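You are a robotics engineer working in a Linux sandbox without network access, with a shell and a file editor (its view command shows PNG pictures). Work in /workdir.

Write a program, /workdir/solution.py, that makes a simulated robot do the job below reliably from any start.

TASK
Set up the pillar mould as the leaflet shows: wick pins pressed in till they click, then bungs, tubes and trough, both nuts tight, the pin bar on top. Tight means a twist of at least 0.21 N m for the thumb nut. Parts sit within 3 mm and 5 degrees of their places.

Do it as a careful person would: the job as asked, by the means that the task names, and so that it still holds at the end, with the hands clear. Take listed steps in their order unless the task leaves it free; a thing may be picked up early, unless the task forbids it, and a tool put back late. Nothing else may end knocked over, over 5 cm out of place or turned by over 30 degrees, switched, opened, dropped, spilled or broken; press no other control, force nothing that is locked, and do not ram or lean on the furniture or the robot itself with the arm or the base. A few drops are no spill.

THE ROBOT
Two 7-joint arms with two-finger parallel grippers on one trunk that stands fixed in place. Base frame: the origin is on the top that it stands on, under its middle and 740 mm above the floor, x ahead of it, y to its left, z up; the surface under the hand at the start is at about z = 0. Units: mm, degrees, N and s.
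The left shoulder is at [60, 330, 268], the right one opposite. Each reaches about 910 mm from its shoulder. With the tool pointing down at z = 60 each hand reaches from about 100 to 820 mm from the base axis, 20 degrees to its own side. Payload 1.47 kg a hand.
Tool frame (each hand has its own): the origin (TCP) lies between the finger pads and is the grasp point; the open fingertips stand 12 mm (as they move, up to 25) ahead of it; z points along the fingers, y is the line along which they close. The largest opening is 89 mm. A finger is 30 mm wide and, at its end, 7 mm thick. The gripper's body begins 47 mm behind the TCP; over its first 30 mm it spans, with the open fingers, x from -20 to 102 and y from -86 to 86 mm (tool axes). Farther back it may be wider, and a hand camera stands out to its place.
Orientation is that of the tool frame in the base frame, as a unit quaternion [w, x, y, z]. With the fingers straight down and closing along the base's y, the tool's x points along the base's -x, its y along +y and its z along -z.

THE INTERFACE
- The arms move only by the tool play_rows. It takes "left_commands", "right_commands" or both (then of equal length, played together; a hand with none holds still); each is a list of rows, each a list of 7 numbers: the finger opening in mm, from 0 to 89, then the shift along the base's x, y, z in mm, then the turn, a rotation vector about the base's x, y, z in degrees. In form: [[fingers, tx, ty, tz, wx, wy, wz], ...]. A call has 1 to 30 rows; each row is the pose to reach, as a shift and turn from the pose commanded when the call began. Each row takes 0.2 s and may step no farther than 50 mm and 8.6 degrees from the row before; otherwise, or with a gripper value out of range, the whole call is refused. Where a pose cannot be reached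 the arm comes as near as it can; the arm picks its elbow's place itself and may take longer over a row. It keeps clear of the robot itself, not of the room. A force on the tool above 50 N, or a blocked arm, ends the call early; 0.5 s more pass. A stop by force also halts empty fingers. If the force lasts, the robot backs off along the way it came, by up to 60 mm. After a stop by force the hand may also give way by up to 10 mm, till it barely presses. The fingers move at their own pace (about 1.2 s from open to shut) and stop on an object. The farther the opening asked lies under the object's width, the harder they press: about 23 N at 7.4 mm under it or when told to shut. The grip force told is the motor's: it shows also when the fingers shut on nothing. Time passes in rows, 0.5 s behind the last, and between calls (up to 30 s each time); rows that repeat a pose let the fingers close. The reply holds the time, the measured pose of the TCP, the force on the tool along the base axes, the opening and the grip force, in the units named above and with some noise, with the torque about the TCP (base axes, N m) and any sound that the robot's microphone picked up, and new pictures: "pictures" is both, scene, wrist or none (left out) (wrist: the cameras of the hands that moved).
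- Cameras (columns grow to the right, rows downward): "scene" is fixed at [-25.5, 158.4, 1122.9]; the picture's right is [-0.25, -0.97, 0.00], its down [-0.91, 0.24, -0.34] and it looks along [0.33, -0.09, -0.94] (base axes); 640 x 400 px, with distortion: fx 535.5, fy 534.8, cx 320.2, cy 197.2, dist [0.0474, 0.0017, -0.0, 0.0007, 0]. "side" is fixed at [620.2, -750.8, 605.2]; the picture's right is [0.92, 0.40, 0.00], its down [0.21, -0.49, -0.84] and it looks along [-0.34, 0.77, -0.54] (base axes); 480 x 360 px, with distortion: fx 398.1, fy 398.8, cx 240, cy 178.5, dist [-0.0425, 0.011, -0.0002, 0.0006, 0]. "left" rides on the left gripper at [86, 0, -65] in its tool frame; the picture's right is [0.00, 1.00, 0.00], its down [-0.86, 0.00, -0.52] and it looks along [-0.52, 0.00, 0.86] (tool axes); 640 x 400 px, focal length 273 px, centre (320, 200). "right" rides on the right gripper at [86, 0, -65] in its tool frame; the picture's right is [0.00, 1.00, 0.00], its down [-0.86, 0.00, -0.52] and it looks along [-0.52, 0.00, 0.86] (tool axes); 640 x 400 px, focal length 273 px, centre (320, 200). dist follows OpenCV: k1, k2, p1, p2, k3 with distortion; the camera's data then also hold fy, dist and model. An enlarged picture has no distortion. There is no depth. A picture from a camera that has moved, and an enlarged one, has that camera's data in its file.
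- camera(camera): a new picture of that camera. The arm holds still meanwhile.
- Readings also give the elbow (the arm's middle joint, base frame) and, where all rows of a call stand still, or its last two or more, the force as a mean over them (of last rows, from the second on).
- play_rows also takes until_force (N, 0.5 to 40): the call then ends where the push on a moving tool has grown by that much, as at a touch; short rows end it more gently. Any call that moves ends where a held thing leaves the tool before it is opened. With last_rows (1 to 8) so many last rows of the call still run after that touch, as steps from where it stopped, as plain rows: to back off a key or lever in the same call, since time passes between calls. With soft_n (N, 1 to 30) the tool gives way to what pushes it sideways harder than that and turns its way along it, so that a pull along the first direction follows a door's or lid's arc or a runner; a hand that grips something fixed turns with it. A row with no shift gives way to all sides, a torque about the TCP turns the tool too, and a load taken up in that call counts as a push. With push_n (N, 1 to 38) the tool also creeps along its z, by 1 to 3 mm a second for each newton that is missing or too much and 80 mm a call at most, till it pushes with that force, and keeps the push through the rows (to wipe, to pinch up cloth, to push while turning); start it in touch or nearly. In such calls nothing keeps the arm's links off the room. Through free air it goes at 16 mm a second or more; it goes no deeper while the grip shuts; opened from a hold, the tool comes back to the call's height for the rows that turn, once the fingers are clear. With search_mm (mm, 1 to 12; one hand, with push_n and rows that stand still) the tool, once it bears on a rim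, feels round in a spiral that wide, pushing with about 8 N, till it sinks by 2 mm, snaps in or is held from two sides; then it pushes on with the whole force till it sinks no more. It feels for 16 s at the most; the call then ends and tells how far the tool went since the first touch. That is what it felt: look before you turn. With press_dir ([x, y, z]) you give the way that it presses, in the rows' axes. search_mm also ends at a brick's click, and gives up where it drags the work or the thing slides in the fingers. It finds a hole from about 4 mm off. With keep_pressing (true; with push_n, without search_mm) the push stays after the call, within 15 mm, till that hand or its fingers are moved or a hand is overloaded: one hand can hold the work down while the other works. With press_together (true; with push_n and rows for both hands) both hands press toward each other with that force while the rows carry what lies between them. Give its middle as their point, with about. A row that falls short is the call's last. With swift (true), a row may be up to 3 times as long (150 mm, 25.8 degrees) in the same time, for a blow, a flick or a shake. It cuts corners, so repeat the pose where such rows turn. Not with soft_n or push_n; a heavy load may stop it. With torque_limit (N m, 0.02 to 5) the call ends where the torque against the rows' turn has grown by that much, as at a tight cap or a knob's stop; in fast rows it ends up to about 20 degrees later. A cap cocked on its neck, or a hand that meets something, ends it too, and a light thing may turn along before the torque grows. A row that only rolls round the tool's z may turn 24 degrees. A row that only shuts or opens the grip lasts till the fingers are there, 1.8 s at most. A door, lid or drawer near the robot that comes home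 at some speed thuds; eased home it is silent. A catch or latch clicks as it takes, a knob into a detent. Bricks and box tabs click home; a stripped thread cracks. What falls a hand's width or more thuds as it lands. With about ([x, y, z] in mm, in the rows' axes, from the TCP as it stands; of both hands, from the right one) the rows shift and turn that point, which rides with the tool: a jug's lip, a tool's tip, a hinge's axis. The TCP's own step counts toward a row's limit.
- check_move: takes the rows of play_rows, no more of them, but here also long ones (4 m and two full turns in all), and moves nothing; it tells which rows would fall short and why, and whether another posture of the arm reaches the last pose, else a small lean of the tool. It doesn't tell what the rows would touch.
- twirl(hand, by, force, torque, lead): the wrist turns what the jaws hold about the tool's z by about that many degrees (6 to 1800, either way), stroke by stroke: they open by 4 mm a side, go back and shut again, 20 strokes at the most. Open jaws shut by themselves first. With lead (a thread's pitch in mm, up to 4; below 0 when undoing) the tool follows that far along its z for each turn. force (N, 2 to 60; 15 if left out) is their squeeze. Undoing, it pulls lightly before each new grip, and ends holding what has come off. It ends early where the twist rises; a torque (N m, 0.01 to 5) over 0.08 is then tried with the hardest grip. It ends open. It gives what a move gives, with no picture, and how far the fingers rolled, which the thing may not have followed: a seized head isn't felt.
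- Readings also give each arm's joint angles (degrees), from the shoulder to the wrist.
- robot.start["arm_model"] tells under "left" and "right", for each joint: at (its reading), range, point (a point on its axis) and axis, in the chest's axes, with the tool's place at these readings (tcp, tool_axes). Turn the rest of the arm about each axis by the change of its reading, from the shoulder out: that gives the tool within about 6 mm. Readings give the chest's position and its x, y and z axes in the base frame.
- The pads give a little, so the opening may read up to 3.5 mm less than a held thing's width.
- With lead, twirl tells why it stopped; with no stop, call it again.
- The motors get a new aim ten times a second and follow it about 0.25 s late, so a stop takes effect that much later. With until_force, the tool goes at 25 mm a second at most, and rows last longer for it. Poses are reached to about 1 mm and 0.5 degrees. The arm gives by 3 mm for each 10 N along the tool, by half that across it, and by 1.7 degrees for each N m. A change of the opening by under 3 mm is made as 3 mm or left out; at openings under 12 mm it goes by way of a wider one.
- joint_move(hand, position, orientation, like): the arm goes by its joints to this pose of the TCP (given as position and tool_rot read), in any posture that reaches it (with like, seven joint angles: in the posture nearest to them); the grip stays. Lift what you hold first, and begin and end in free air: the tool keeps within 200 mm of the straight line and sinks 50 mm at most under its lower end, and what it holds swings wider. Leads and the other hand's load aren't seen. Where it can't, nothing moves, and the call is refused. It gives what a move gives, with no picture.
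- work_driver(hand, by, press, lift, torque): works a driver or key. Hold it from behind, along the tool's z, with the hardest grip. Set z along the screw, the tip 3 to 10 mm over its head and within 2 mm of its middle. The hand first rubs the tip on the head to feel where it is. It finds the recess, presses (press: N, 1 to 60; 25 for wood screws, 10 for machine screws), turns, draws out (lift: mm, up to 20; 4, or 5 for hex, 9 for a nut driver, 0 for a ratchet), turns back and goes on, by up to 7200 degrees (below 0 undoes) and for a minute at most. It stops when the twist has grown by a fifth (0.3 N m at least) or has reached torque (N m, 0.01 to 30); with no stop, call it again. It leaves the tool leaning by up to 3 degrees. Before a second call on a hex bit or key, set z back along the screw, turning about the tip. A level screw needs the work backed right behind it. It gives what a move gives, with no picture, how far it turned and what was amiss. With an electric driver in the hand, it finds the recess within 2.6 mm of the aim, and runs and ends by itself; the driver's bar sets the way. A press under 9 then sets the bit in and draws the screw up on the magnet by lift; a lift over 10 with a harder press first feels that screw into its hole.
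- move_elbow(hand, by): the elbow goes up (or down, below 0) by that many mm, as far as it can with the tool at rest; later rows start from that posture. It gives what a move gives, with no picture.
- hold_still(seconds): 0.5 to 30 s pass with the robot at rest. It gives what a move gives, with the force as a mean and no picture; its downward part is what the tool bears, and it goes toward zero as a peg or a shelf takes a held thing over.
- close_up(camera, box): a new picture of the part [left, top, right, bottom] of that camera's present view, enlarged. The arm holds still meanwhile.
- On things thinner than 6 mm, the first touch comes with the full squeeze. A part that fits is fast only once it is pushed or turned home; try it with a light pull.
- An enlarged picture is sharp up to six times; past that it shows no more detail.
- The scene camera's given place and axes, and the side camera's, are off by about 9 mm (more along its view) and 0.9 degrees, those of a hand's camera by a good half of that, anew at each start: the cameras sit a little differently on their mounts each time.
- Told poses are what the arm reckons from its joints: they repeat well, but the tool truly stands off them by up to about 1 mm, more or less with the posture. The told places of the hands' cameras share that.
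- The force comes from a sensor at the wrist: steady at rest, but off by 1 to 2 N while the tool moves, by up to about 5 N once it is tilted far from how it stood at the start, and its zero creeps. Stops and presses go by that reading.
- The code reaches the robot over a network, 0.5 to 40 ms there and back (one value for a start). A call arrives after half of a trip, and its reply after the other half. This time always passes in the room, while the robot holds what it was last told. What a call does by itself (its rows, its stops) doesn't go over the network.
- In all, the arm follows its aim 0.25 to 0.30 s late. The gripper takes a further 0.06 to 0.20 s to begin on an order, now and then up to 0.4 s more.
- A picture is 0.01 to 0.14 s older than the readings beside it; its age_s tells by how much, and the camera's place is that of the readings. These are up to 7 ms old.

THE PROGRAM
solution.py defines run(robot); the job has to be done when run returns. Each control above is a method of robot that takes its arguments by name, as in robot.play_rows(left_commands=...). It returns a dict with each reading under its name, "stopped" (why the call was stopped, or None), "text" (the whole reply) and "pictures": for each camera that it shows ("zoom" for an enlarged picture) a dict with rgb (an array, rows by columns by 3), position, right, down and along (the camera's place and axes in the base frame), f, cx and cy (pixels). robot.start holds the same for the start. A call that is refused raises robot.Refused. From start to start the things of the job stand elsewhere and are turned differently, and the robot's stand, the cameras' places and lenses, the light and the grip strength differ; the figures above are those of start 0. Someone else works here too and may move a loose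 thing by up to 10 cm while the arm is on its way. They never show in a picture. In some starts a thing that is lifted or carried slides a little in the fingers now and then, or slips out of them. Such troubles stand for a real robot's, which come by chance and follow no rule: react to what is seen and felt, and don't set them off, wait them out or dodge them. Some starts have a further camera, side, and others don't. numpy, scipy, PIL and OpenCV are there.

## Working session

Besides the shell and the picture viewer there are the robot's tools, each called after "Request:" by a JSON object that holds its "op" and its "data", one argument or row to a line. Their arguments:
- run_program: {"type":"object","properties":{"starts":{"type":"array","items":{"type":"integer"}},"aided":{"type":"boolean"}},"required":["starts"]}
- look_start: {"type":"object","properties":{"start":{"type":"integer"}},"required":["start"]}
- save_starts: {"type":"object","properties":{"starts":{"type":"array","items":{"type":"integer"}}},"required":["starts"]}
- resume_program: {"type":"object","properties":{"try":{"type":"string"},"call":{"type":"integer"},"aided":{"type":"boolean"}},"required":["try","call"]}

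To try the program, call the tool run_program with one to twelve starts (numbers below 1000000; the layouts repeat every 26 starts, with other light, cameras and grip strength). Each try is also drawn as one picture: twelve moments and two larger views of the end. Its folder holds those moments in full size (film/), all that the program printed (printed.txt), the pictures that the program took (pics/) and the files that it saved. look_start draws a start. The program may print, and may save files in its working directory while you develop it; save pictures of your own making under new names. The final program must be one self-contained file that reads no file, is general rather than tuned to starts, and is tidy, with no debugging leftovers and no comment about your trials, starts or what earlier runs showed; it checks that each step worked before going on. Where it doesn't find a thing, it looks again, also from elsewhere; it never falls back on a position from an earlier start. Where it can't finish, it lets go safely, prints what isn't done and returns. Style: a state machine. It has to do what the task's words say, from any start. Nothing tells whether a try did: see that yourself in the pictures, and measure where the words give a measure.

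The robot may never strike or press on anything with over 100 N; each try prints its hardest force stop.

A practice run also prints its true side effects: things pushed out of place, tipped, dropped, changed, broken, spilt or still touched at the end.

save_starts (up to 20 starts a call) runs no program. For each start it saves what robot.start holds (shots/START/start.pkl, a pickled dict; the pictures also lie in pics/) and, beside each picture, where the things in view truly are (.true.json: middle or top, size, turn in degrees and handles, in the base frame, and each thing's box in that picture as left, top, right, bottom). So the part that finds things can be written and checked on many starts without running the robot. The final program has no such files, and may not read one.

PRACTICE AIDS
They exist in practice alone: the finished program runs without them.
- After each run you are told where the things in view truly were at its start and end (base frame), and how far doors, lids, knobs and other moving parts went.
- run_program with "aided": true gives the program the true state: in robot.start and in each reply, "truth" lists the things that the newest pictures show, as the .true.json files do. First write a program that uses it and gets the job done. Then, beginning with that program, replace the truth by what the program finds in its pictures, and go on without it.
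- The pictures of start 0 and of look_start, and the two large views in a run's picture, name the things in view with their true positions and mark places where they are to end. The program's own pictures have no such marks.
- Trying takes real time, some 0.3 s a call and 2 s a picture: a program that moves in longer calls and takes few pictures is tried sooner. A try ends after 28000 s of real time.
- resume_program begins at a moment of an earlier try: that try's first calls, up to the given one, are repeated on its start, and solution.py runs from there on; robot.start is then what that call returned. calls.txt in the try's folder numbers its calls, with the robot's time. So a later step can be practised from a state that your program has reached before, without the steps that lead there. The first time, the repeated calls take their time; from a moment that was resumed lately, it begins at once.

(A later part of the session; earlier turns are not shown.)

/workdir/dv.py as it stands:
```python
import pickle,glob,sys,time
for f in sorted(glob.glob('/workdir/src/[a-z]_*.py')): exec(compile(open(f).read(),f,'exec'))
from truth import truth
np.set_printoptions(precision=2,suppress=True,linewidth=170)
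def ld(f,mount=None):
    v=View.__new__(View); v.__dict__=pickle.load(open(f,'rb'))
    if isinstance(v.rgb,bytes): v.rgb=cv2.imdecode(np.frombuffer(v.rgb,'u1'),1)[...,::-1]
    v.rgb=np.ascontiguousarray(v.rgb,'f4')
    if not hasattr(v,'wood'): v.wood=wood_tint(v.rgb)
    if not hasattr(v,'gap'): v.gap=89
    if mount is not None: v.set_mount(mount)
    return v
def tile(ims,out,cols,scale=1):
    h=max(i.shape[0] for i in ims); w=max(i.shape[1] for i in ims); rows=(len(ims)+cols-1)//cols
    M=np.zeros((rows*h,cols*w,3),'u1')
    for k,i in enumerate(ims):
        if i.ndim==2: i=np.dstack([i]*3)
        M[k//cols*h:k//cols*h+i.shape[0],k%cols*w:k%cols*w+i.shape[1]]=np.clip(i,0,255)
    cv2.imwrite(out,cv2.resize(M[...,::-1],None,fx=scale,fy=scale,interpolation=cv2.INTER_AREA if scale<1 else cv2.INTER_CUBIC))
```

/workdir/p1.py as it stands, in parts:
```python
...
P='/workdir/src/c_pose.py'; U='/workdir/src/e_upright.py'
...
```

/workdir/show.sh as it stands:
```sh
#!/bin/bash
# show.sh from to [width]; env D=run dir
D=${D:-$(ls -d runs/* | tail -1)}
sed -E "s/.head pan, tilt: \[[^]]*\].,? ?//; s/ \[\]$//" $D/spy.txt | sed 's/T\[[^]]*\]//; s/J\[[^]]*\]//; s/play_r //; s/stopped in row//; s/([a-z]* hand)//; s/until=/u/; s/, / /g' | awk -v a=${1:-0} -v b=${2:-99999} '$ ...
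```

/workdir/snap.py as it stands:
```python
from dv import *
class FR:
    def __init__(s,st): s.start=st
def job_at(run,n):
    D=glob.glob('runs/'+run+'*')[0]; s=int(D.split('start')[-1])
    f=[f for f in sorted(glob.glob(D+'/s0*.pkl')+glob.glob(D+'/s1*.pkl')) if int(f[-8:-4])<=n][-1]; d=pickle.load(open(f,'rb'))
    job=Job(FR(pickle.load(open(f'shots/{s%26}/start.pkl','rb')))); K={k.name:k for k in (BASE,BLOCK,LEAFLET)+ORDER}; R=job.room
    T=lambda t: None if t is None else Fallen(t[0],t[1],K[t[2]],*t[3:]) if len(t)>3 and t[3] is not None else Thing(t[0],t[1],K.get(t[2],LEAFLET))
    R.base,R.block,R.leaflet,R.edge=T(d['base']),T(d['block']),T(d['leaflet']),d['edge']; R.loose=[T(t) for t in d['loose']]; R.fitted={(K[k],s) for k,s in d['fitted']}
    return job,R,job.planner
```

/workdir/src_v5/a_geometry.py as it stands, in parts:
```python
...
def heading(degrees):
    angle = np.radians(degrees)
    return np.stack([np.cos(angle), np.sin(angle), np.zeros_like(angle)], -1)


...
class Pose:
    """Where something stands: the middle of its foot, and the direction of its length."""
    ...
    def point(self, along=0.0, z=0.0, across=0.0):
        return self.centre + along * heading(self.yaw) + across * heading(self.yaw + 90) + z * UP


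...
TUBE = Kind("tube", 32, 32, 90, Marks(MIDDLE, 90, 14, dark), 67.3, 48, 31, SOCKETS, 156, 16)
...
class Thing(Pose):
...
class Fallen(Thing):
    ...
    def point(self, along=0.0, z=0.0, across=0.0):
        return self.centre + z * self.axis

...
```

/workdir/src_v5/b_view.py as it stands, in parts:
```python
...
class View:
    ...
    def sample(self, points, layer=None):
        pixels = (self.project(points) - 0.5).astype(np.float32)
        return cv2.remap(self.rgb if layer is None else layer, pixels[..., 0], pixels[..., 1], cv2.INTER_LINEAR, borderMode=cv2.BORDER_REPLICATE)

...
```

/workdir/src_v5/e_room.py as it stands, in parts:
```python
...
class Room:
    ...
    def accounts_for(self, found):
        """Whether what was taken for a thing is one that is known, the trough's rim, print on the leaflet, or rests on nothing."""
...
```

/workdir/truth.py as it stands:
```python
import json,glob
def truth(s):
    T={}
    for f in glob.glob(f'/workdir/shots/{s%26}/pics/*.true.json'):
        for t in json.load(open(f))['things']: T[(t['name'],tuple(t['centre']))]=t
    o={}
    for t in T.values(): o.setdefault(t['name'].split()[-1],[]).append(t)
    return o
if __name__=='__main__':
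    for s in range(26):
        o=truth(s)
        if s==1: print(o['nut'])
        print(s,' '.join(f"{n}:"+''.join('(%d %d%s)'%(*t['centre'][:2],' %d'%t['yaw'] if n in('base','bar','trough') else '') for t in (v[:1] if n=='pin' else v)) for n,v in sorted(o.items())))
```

View /workdir/m.png

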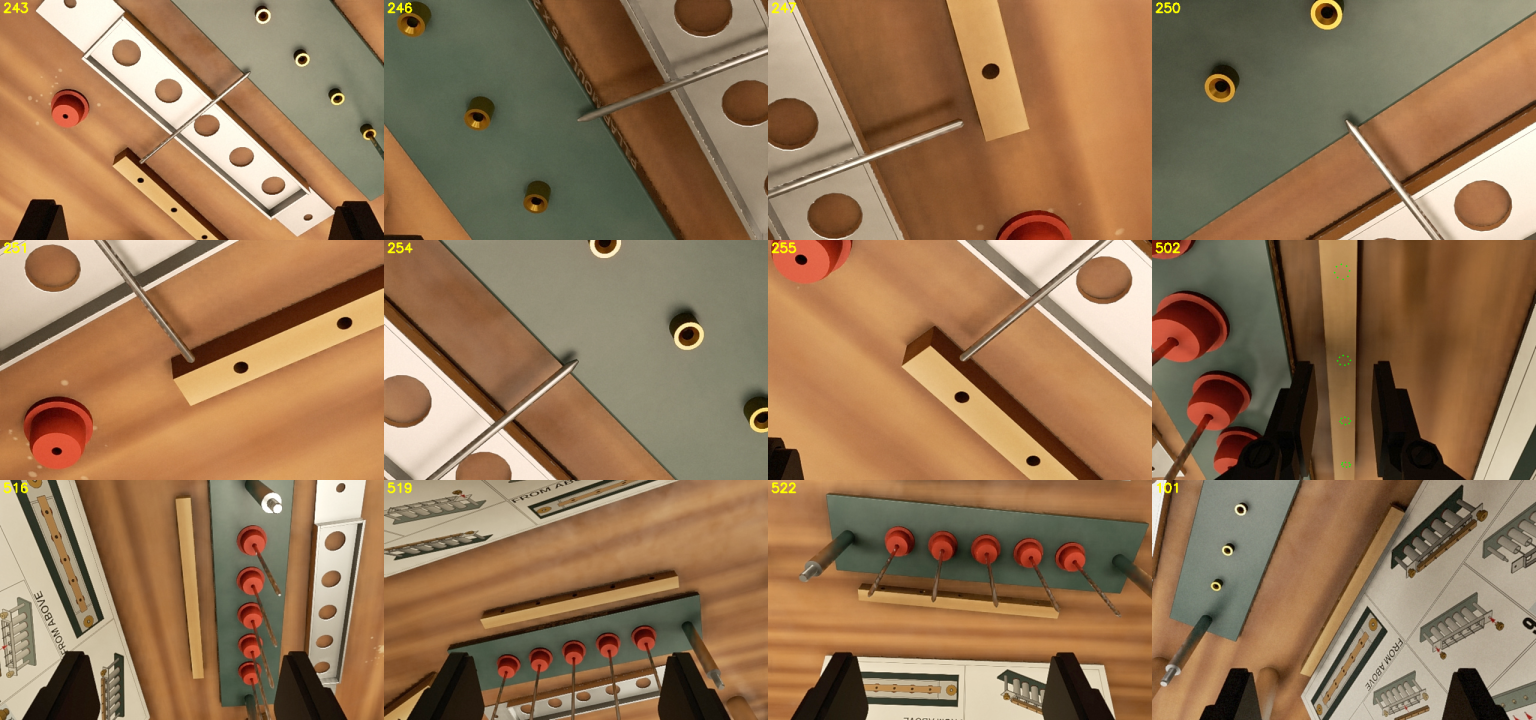

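```bash
cd /workdir; cat > t51.py <<'F'
from dv import *
ims=[]
for n in (129,132,135,516,519,522):
    v=ld(f'runs/054_start124/v{n:04d}.pkl'); P=Pose(np.array([407.,-27,0]),85.)
    s=np.sign((v.place-P.centre)@heading(175))
    al,z=np.meshgrid(np.arange(-135,135,0.2),np.arange(30,-6,-0.2))
    im=np.clip(255*(v.sample(P.point(al[...,None],z[...,None],8*s))/255)**0.55,0,255).astype('u1').copy()
    cv2.putText(im,f'{n} side {s}',(2,14),0,0.5,(255,255,0),1); ims.append(im)
tile(ims,'m.png',1)
F
timeout 100 python3 t51.py; ls start0/pics; D=runs/054_start105 ./show.sh 640 660 170
```

```text
000_left.json
000_left.png
000_right.json
000_right.png
000_scene.json
000_scene.png
000_side.json
000_side.png
640 joint_ r t1061.1 [317.4 -121.6 284.9] F[-0.3 0.2 0.4]  g69.6 
641 hold_s r secon=0.5 t1062.1 [317.8 -121.6 285.0] F[-0.1 0.3 0.3]  g69.6 
   #  locate tube [636 639 642] 341,-176,61/0 340,-226,61/0 338,-126,61/0
643 joint_ r t1080.7 [395.8 -321.0 284.9] F[0.1 0.7 0.7]  g69.6 
644 hold_s r secon=0.5 t1081.7 [395.5 -320.8 284.8] F[-0.1 0.4 0.7]  g69.6 
646 joint_ r t1083.7 [442.6 -186.8 284.7] F[0.2 0.1 0.7]  g69.6 
647 hold_s r secon=0.5 t1084.7 [442.5 -187.3 284.7] F[0.4 0.2 0.3]  g69.6 
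649 joint_ r t1086.8 [319.6 -117.6 284.4] F[0.2 -0.1 0.7]  g69.6 
650 hold_s r secon=0.5 t1087.8 [320.1 -117.6 284.3] F[0.1 0.1 0.8]  g69.6 
   # NOTE locate tube [645 648 651] 340,-176,61/0 340,-226,61/0
   # > hunt -> choose
   # > choose -> look_again
652 joint_ r t1121.5 [189.9 -686.7 379.9] F[-0.3 0.4 0.6]  g69.6 
653 hold_s r secon=0.5 t1122.6 [189.9 -686.8 379.9] F[0.2 0.5 0.6]  g69.6 
654 l t1123.8 [426.4 428.9 380.2] F[-1.0 0.5 0.6]  g42.0 
657 joint_ l t1125.1 [426.6 230.9 379.8] F[-1.9 1.0 0.4]  g42.0 
658 hold_s r secon=0.5 t1126.2 [190.3 -686.6 379.8] F[0.0 0.3 0.7]  g69.6 
660 joint_ l t1127.5 [350.5 85.5 379.6] F[-0.6 1.0 0.9]  g42.0 
```

View /workdir/m.png

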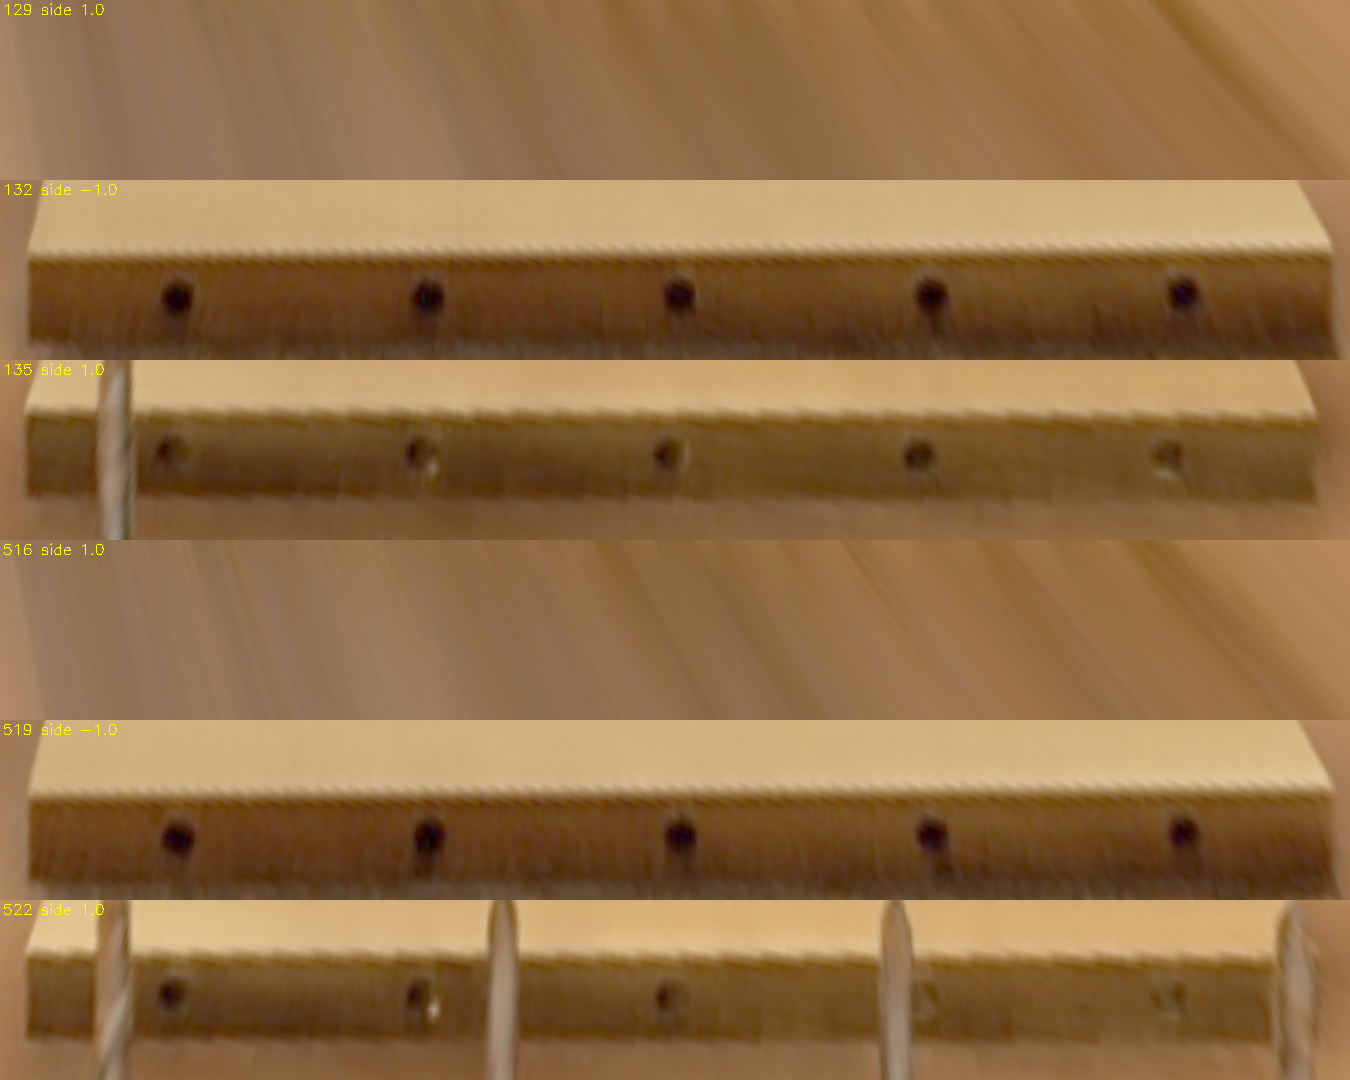

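```bash
cd /workdir; cat > t52.py <<'F'
from snap import *
J,R,P=job_at('054_start105',640)
print([(t.kind.name,t.centre.round()) for t in R.loose], sorted((k.name,s) for k,s in R.fitted))
t=Thing(np.array([340,-226,16.]),0,TUBE); print(R.accounts_for(t))
F
timeout 100 python3 t52.py; D=runs/054_start105 ./show.sh 465 492 150; D=runs/054_start105 ./show.sh 620 634 150; ./brief.sh 054_start105 | tail -9 | cut -c1-200
```

```text
[('trough', array([ 216., -100.,    0.])), ('bar', array([444., -88.,   0.])), ('nut', array([ 438., -267.,    0.])), ('nut', array([ 421., -424.,    0.]))] [('bung', -100.0), ('bung', -50.0), ('bung', 0.0), ('bung', 50.0), ('bung', 100.0), ('pin', -100.0), ('pin', -50.0), ('pin', 0.0), ('pin', 50.0), ('pin', 100.0), ('tube', -50.0), ('tube', 0.0), ('tube', 50.0), ('tube', 100.0)]
False
465 r t772.5 [334.7 -77.5 285.6] F[1.0 0.4 0.5]  g48.0 
   # > let_go -> choose
   # PLAN tube 0.0 right (342.0 -572.5 0 0.0) lean 0.0 yaw 135 242 room 14.0 spot None real 1035 Plan end 0
   # > choose -> approach
466 joint_ r t776.1 [342.2 -572.3 284.7] F[0.5 0.2 0.0]  g48.0 
467 hold_s r secon=0.5 t777.1 [342.1 -572.2 284.6] F[0.5 0.2 0.2]  g48.0 
468 r t778.1 [342.1 -572.2 284.6] F[0.5 0.2 0.2]  g48.0 
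   # search tube 469 (341.5 -571.5 0 0.0)
   # > approach -> grasp
471 r u4.0 t784.8 [342.3 -572.2 137.9] F[0.9 0.0 0.5]  g48.0 
472 r u4.0 t785.8 [342.4 -572.6 128.9] F[0.2 0.5 0.1]  g48.0 
   # marks 473 r14 0:-0.5,0.4
474 r u4.0 t786.6 [341.7 -571.8 129.0] F[0.5 0.5 0.4]  g48.0 
475 r u3 t789.8 [341.4 -572.0 92.4] F[0.5 0.0 0.7]  g48.0 
476 r t791.3 [341.4 -572.0 92.5] F[0.5 -0.3 1.0]  g31.2 
   # > grasp -> lift
   # marks 477 r14 0:0.2,0.1
478 r t792.8 [341.6 -571.8 129.3] F[0.3 0.0 -0.4]  g30.8 
479 r t794.2 [341.9 -571.6 285.4] F[0.5 0.0 0.3]  g30.8 
   # hold [ 0.4 -0.2 92.5] 224.92
   # > lift -> carry
480 joint_ r t796.6 [337.5 -125.0 284.7] F[0.7 -0.2 -0.2]  g30.8 
481 hold_s r secon=0.5 t797.6 [337.9 -125.3 284.8] F[0.6 -0.1 -0.3]  g30.8 
482 r u4.0 t799.8 [337.5 -125.6 248.5] F[0.4 0.1 0.0]  g30.8 
   # marks 483 r14 NONE
   # NOTE slid
   # > carry -> set_down
484 r t800.6 [337.7 -125.3 284.9] F[0.5 0.3 -0.8]  g30.8 
485 joint_ r t802.8 [341.4 -572.1 284.7] F[0.4 -0.2 -0.2]  g30.8 
486 hold_s r secon=0.5 t803.8 [341.9 -571.6 284.8] F[0.2 -0.1 -0.2]  g30.8 
488 r u4.0 t810.0 [342.0 -571.7 148.5] F[0.0 0.2 -0.6]  g30.8 
489 r u3 t814.8 [342.2 -571.9 111.3] F[0.1 0.0 0.5]  g30.8  [' 21 : TOUCH']
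490 r t816.2 [342.2 -571.9 111.2] F[0.0 -0.3 0.1]  g48.0 
491 r t817.1 [342.1 -571.9 147.9] F[0.1 0.2 -0.2]  g48.0 
492 r t818.6 [341.4 -572.1 285.1] F[0.8 0.1 0.0]  g48.0 
   # > set_down -> choose
   # PLAN tube 0.0 right (342.7 -572.0 0 -0.1) lean 0.0 yaw 135 242 room 14.0 spot None real 1085 Plan end 0
   # > choose -> approach
   # marks 620 r17 -100:-4.6,-4.3
   # > carry -> feed
621 r t1027.6 [336.9 -229.7 247.5] F[0.3 0.4 -0.4]  g31.6 
622 r u4.0 t1028.4 [337.7 -230.0 248.2] F[-0.2 0.0 -0.5]  g31.6 
623 r u6 t1034.1 [338.0 -229.5 133.8] F[0.5 0.1 0.8]  g31.6  [' 24 : TOUCH']
624 r t1036.2 [336.8 -229.7 248.2] F[0.2 0.4 -0.2]  g31.6 
   # marks 625 r14 0:-0.1,-1.2
626 r t1037.1 [338.6 -228.0 248.1] F[0.2 -0.2 0.1]  g31.6 
627 r u6 t1042.5 [338.1 -228.6 130.2] F[0.3 0.2 0.4]  g31.6 
628 r u6 t1046.0 [339.2 -227.7 108.4] F[0.6 0.8 0.9]  g31.6  [' 14 : TOUCH']
   # > feed -> let_go
629 r t1047.8 [338.8 -228.5 108.2] F[0.0 0.6 0.6]  g47.6 
630 r t1049.3 [338.2 -228.5 190.4] F[0.5 0.0 0.2]  g47.6 
   # marks 631 r14 0:3.0,3.6
632 r t1050.6 [337.8 -228.5 284.9] F[0.0 0.6 0.1]  g47.6 
   # > let_go -> hunt
633 joint_ r t1053.7 [391.4 -325.1 284.7] F[0.2 0.5 0.8]  g47.6 
634 hold_s r secon=0.5 t1054.7 [391.4 -325.2 284.7] F[0.3 0.2 0.8]  g47.6 
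437: tube 50 r (286 -458) T107.7
465: tube 0 r (342 -572) nomark@483 {slid} T111.3
492: tube 0 r (343 -572) T107.8
516: tube -50 r (222 -348) lean-15 RELAY T94.7
541: tube -50 r (317 -351) [approach->choose]
547: tube -50 r (316 -352) T108.3
571: tube -100 r (118 -154) lean-15 RELAY T92.7
596: tube -100 r (141 -82) [approach->choose]
602: tube -100 r (142 -82) T133.8 T108.4 {locate tube [645, 648, 651] 340,-176,61/0 340,-226,61/0} no-tube@655 no-bung@655 no-tube@687 no-bung@687 END real 3911
```

```bash
cd /workdir; D=runs/054_start113 ./show.sh 618 641 170; D=runs/054_start109 ./show.sh 268 296 200; D=runs/054_start115 ./show.sh 735 745 330
```

```text
619 l u4.0 t974.1 [120.1 -87.5 135.2] F[-0.1 -0.7 0.1]  g61.1 
620 l u4.0 t978.6 [120.1 -86.6 56.3] F[-0.5 -0.7 0.2]  g61.1 
   # marks 621 r11.6 -50:3.5,0.2 0:3.4,0.2 50:2.9,0.2 100:2.3,0.4
622 l u4.0 t979.5 [123.0 -86.8 55.7] F[-0.1 -0.6 0.3]  g61.1 
623 l u3 t982.0 [122.5 -87.1 25.8] F[-0.5 -0.8 0.2]  g61.1 
624 l t983.7 [122.7 -86.2 25.8] F[-0.7 -0.7 0.3]  g52.0 
   # > grasp -> lift
   # marks 625 r11.6 -50:-0.6,0.8 0:-0.6,1.0 50:-0.6,1.0
626 l t984.9 [123.1 -86.4 56.1] F[-0.3 -0.9 -2.0]  g52.0 
627 l t986.7 [122.8 -85.0 283.2] F[-0.4 1.1 -4.2]  g52.0 
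   # hold [-0.5  0.5 25.8] 359.93
   # > lift -> carry
628 l t987.4 [151.8 -81.8 285.5] F[-1.4 0.8 -2.7]  g52.0 
629 joint_ l t988.7 [189.9 74.3 285.2] F[-0.4 -0.9 -2.2]  g52.0 
630 hold_s r secon=0.5 t989.7 [190.0 -686.9 380.0] F[0.6 -0.2 0.6]  g47.6 
   # marks 631 r11.6 -50:-0.2,-2.0 0:0.1,-1.6 50:-0.0,4.8
   # NOTE slid
   # > carry -> set_down
632 joint_ l t991.1 [169.4 -49.8 284.8] F[-0.3 -0.8 -1.7]  g52.0 
633 hold_s r secon=0.5 t992.1 [189.7 -687.3 380.0] F[0.5 -0.3 0.7]  g47.6 
634 l t993.1 [123.4 -86.2 283.8] F[0.6 1.4 -2.6]  g52.0 
636 l u4.0 t999.6 [123.2 -86.8 136.1] F[-0.3 -0.9 -1.9]  g52.0  ['the right upper arm leant on something up to 4 N']
637 l u4.0 t1002.5 [123.4 -86.9 76.4] F[-0.4 -0.6 -2.0]  g52.0 
638 l u3 t1008.6 [122.7 -87.0 26.4] F[-0.3 -0.7 -2.1]  g52.0  [' 27 : TOUCH']
639 l t1009.7 [123.9 -86.8 26.3] F[-0.4 -0.8 0.4]  g61.6 
640 l t1010.5 [123.0 -86.2 55.7] F[-0.4 -0.6 0.3]  g61.6 
641 l t1012.3 [123.2 -86.8 284.8] F[-0.6 -0.7 0.4]  g61.6 
   # > set_down -> choose
   # PLAN trough 0.0 left (122.2 -86.7 0 94.9) lean 0.0 yaw 95 95 room 14.0 spot None real 1288 Plan end 0
   # > choose -> approach
268 l t420.5 [353.3 435.5 64.0] F[0.1 -0.3 0.0]  g20.4 
269 l t422.2 [353.5 435.8 285.2] F[0.2 0.0 -0.5]  g20.0 
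   # hold [-1.4  0.2 34.8] 164.94
   # > lift -> carry
270 joint_ l t424.9 [350.7 83.9 284.8] F[0.0 -0.1 -0.1]  g20.0 
271 hold_s r secon=0.5 t425.9 [190.1 -687.1 380.5] F[-0.2 -0.4 0.1]  g88.8 
272 l u4.0 t431.1 [350.9 83.2 190.0] F[0.2 0.1 0.1]  g20.0 
   # marks 273 r2.25 0:2.1,-3.1
   # NOTE slid
   # > carry -> set_down
274 l t432.2 [350.5 83.4 284.5] F[-0.2 -0.3 -0.6]  g20.0 
275 joint_ l t434.9 [354.0 434.8 285.2] F[0.0 -0.1 0.0]  g20.0 
276 hold_s r secon=0.5 t435.9 [190.1 -687.1 380.5] F[0.0 -0.1 -0.1]  g88.8 
278 l u4.0 t443.2 [354.3 436.0 138.1] F[0.3 -0.1 -0.2]  g20.0 
279 l u4.0 t446.0 [354.0 435.9 84.0] F[0.3 -0.1 -0.3]  g20.0 
280 l u3 t451.6 [354.2 435.7 38.5] F[0.0 -0.2 -0.2]  g20.0  [' 25 : TOUCH']
281 l t452.9 [354.2 435.8 38.4] F[0.1 -0.3 0.1]  g42.0 
282 l t453.6 [353.9 435.7 68.5] F[-0.1 0.1 0.0]  g42.0 
283 l t455.4 [353.4 435.6 285.2] F[0.4 0.1 -0.2]  g42.0 
   # > set_down -> choose
   # PLAN bung -100.0 left (352.9 435.2 0 0.1) lean 0.0 yaw 195 121 room 14.0 spot None real 663 Plan end 0
   # > choose -> approach
284 l t456.5 [353.8 435.6 285.0] F[0.2 -0.1 0.1]  g42.0 
   # search bung 285 (387.4 507.2 0 0.0) (358.9 438.2 0 0.0)
   # > approach -> grasp
287 l u4.0 t463.1 [353.3 435.3 137.6] F[0.4 -0.3 -0.1]  g42.0 
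288 l u4.0 t466.7 [353.0 434.8 64.1] F[0.0 0.1 0.0]  g42.0 
   # marks 289 r2.25 0:0.4,-0.3
290 l u4.0 t467.5 [353.0 434.6 64.1] F[0.1 0.1 0.3]  g42.0 
291 l u3 t470.0 [353.4 435.0 34.2] F[0.0 0.1 0.2]  g42.0 
292 l t471.5 [353.2 435.0 35.2] F[0.1 -0.4 0.2]  g20.0  [' 2 : the force on the tool passed its limit at 50 N (the readings are from after the stop); the commanded pose is now the measured one']
   # > grasp -> lift
   # marks 293 r2.25 0:-0.2,-0.3
294 l t472.7 [353.4 434.9 66.0] F[0.1 -0.2 -0.3]  g20.0 
295 l t474.4 [352.9 435.4 286.0] F[0.3 0.2 -0.3]  g20.0 
   # hold [-0.1  0.2 35.2] 165.41
   # > lift -> carry
296 joint_ l t477.0 [350.2 85.2 285.1] F[0.1 0.0 0.0]  g20.0 
735 l t1291.5 [330.1 51.1 284.8] F[0.3 0.6 0.2]  g41.9 
   # > let_go -> choose
   # PLAN bung 50.0 left (12.5 241.0 0 0.0) lean 40.0 yaw 120 135 room 10.0 spot (135.1 75.4 0 90.0) real 1789 Plan end 40
   # > choose -> approach
736 joint_ l t1307.4 [164.4 56.1 285.2] F[0.4 0.6 0.5]  g41.9 
737 hold_s r secon=0.5 t1308.4 [190.5 -686.7 379.6] F[0.3 -0.2 -0.2]  g53.6 
738 l t1309.4 [107.6 75.8 285.5] F[0.2 0.7 0.5]  g41.9 
739 l t1310.3 [108.1 75.6 285.4] F[0.2 0.6 0.3]  g41.9 
   # search bung 740 (12.5 236.5 0 0.0)
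   # > approach -> grasp
741 check_ l ["left hand would fall short: row 2 3 (row 2: the arm would meet the robot's body; short by 21.0 mm and 0.0 degrees; no clear posture reaches the last pose from here)"]
742 check_ l ["left hand would fall short: row 2 3 (row 2: the arm would meet the robot's body; short by 13.0 mm and 0.0 degrees; no clear posture reaches the last pose from here; it does with the tool turned by [-13.0 -8.0 0.0] degrees about the base axes)"]
743 check_ l ["left hand would fall short: row 2 3 (row 2: the arm would meet the robot's body; short by 6.0 mm and 0.0 degrees; another posture of the arm reaches the last pose)"]
   # > grasp -> choose
   # PLAN bung 50.0 left (12.5 241.0 0 0.0) lean 40.0 yaw 135 135 room 8.7 spot (135.1 75.4 0 90.0) real 1841 Plan end 40
   # > choose -> approach
744 l t1325.1 [147.1 106.4 284.9] F[0.2 0.7 0.5]  g41.9 
745 l t1326.0 [147.4 106.5 285.2] F[0.3 0.7 0.5]  g41.9 
```

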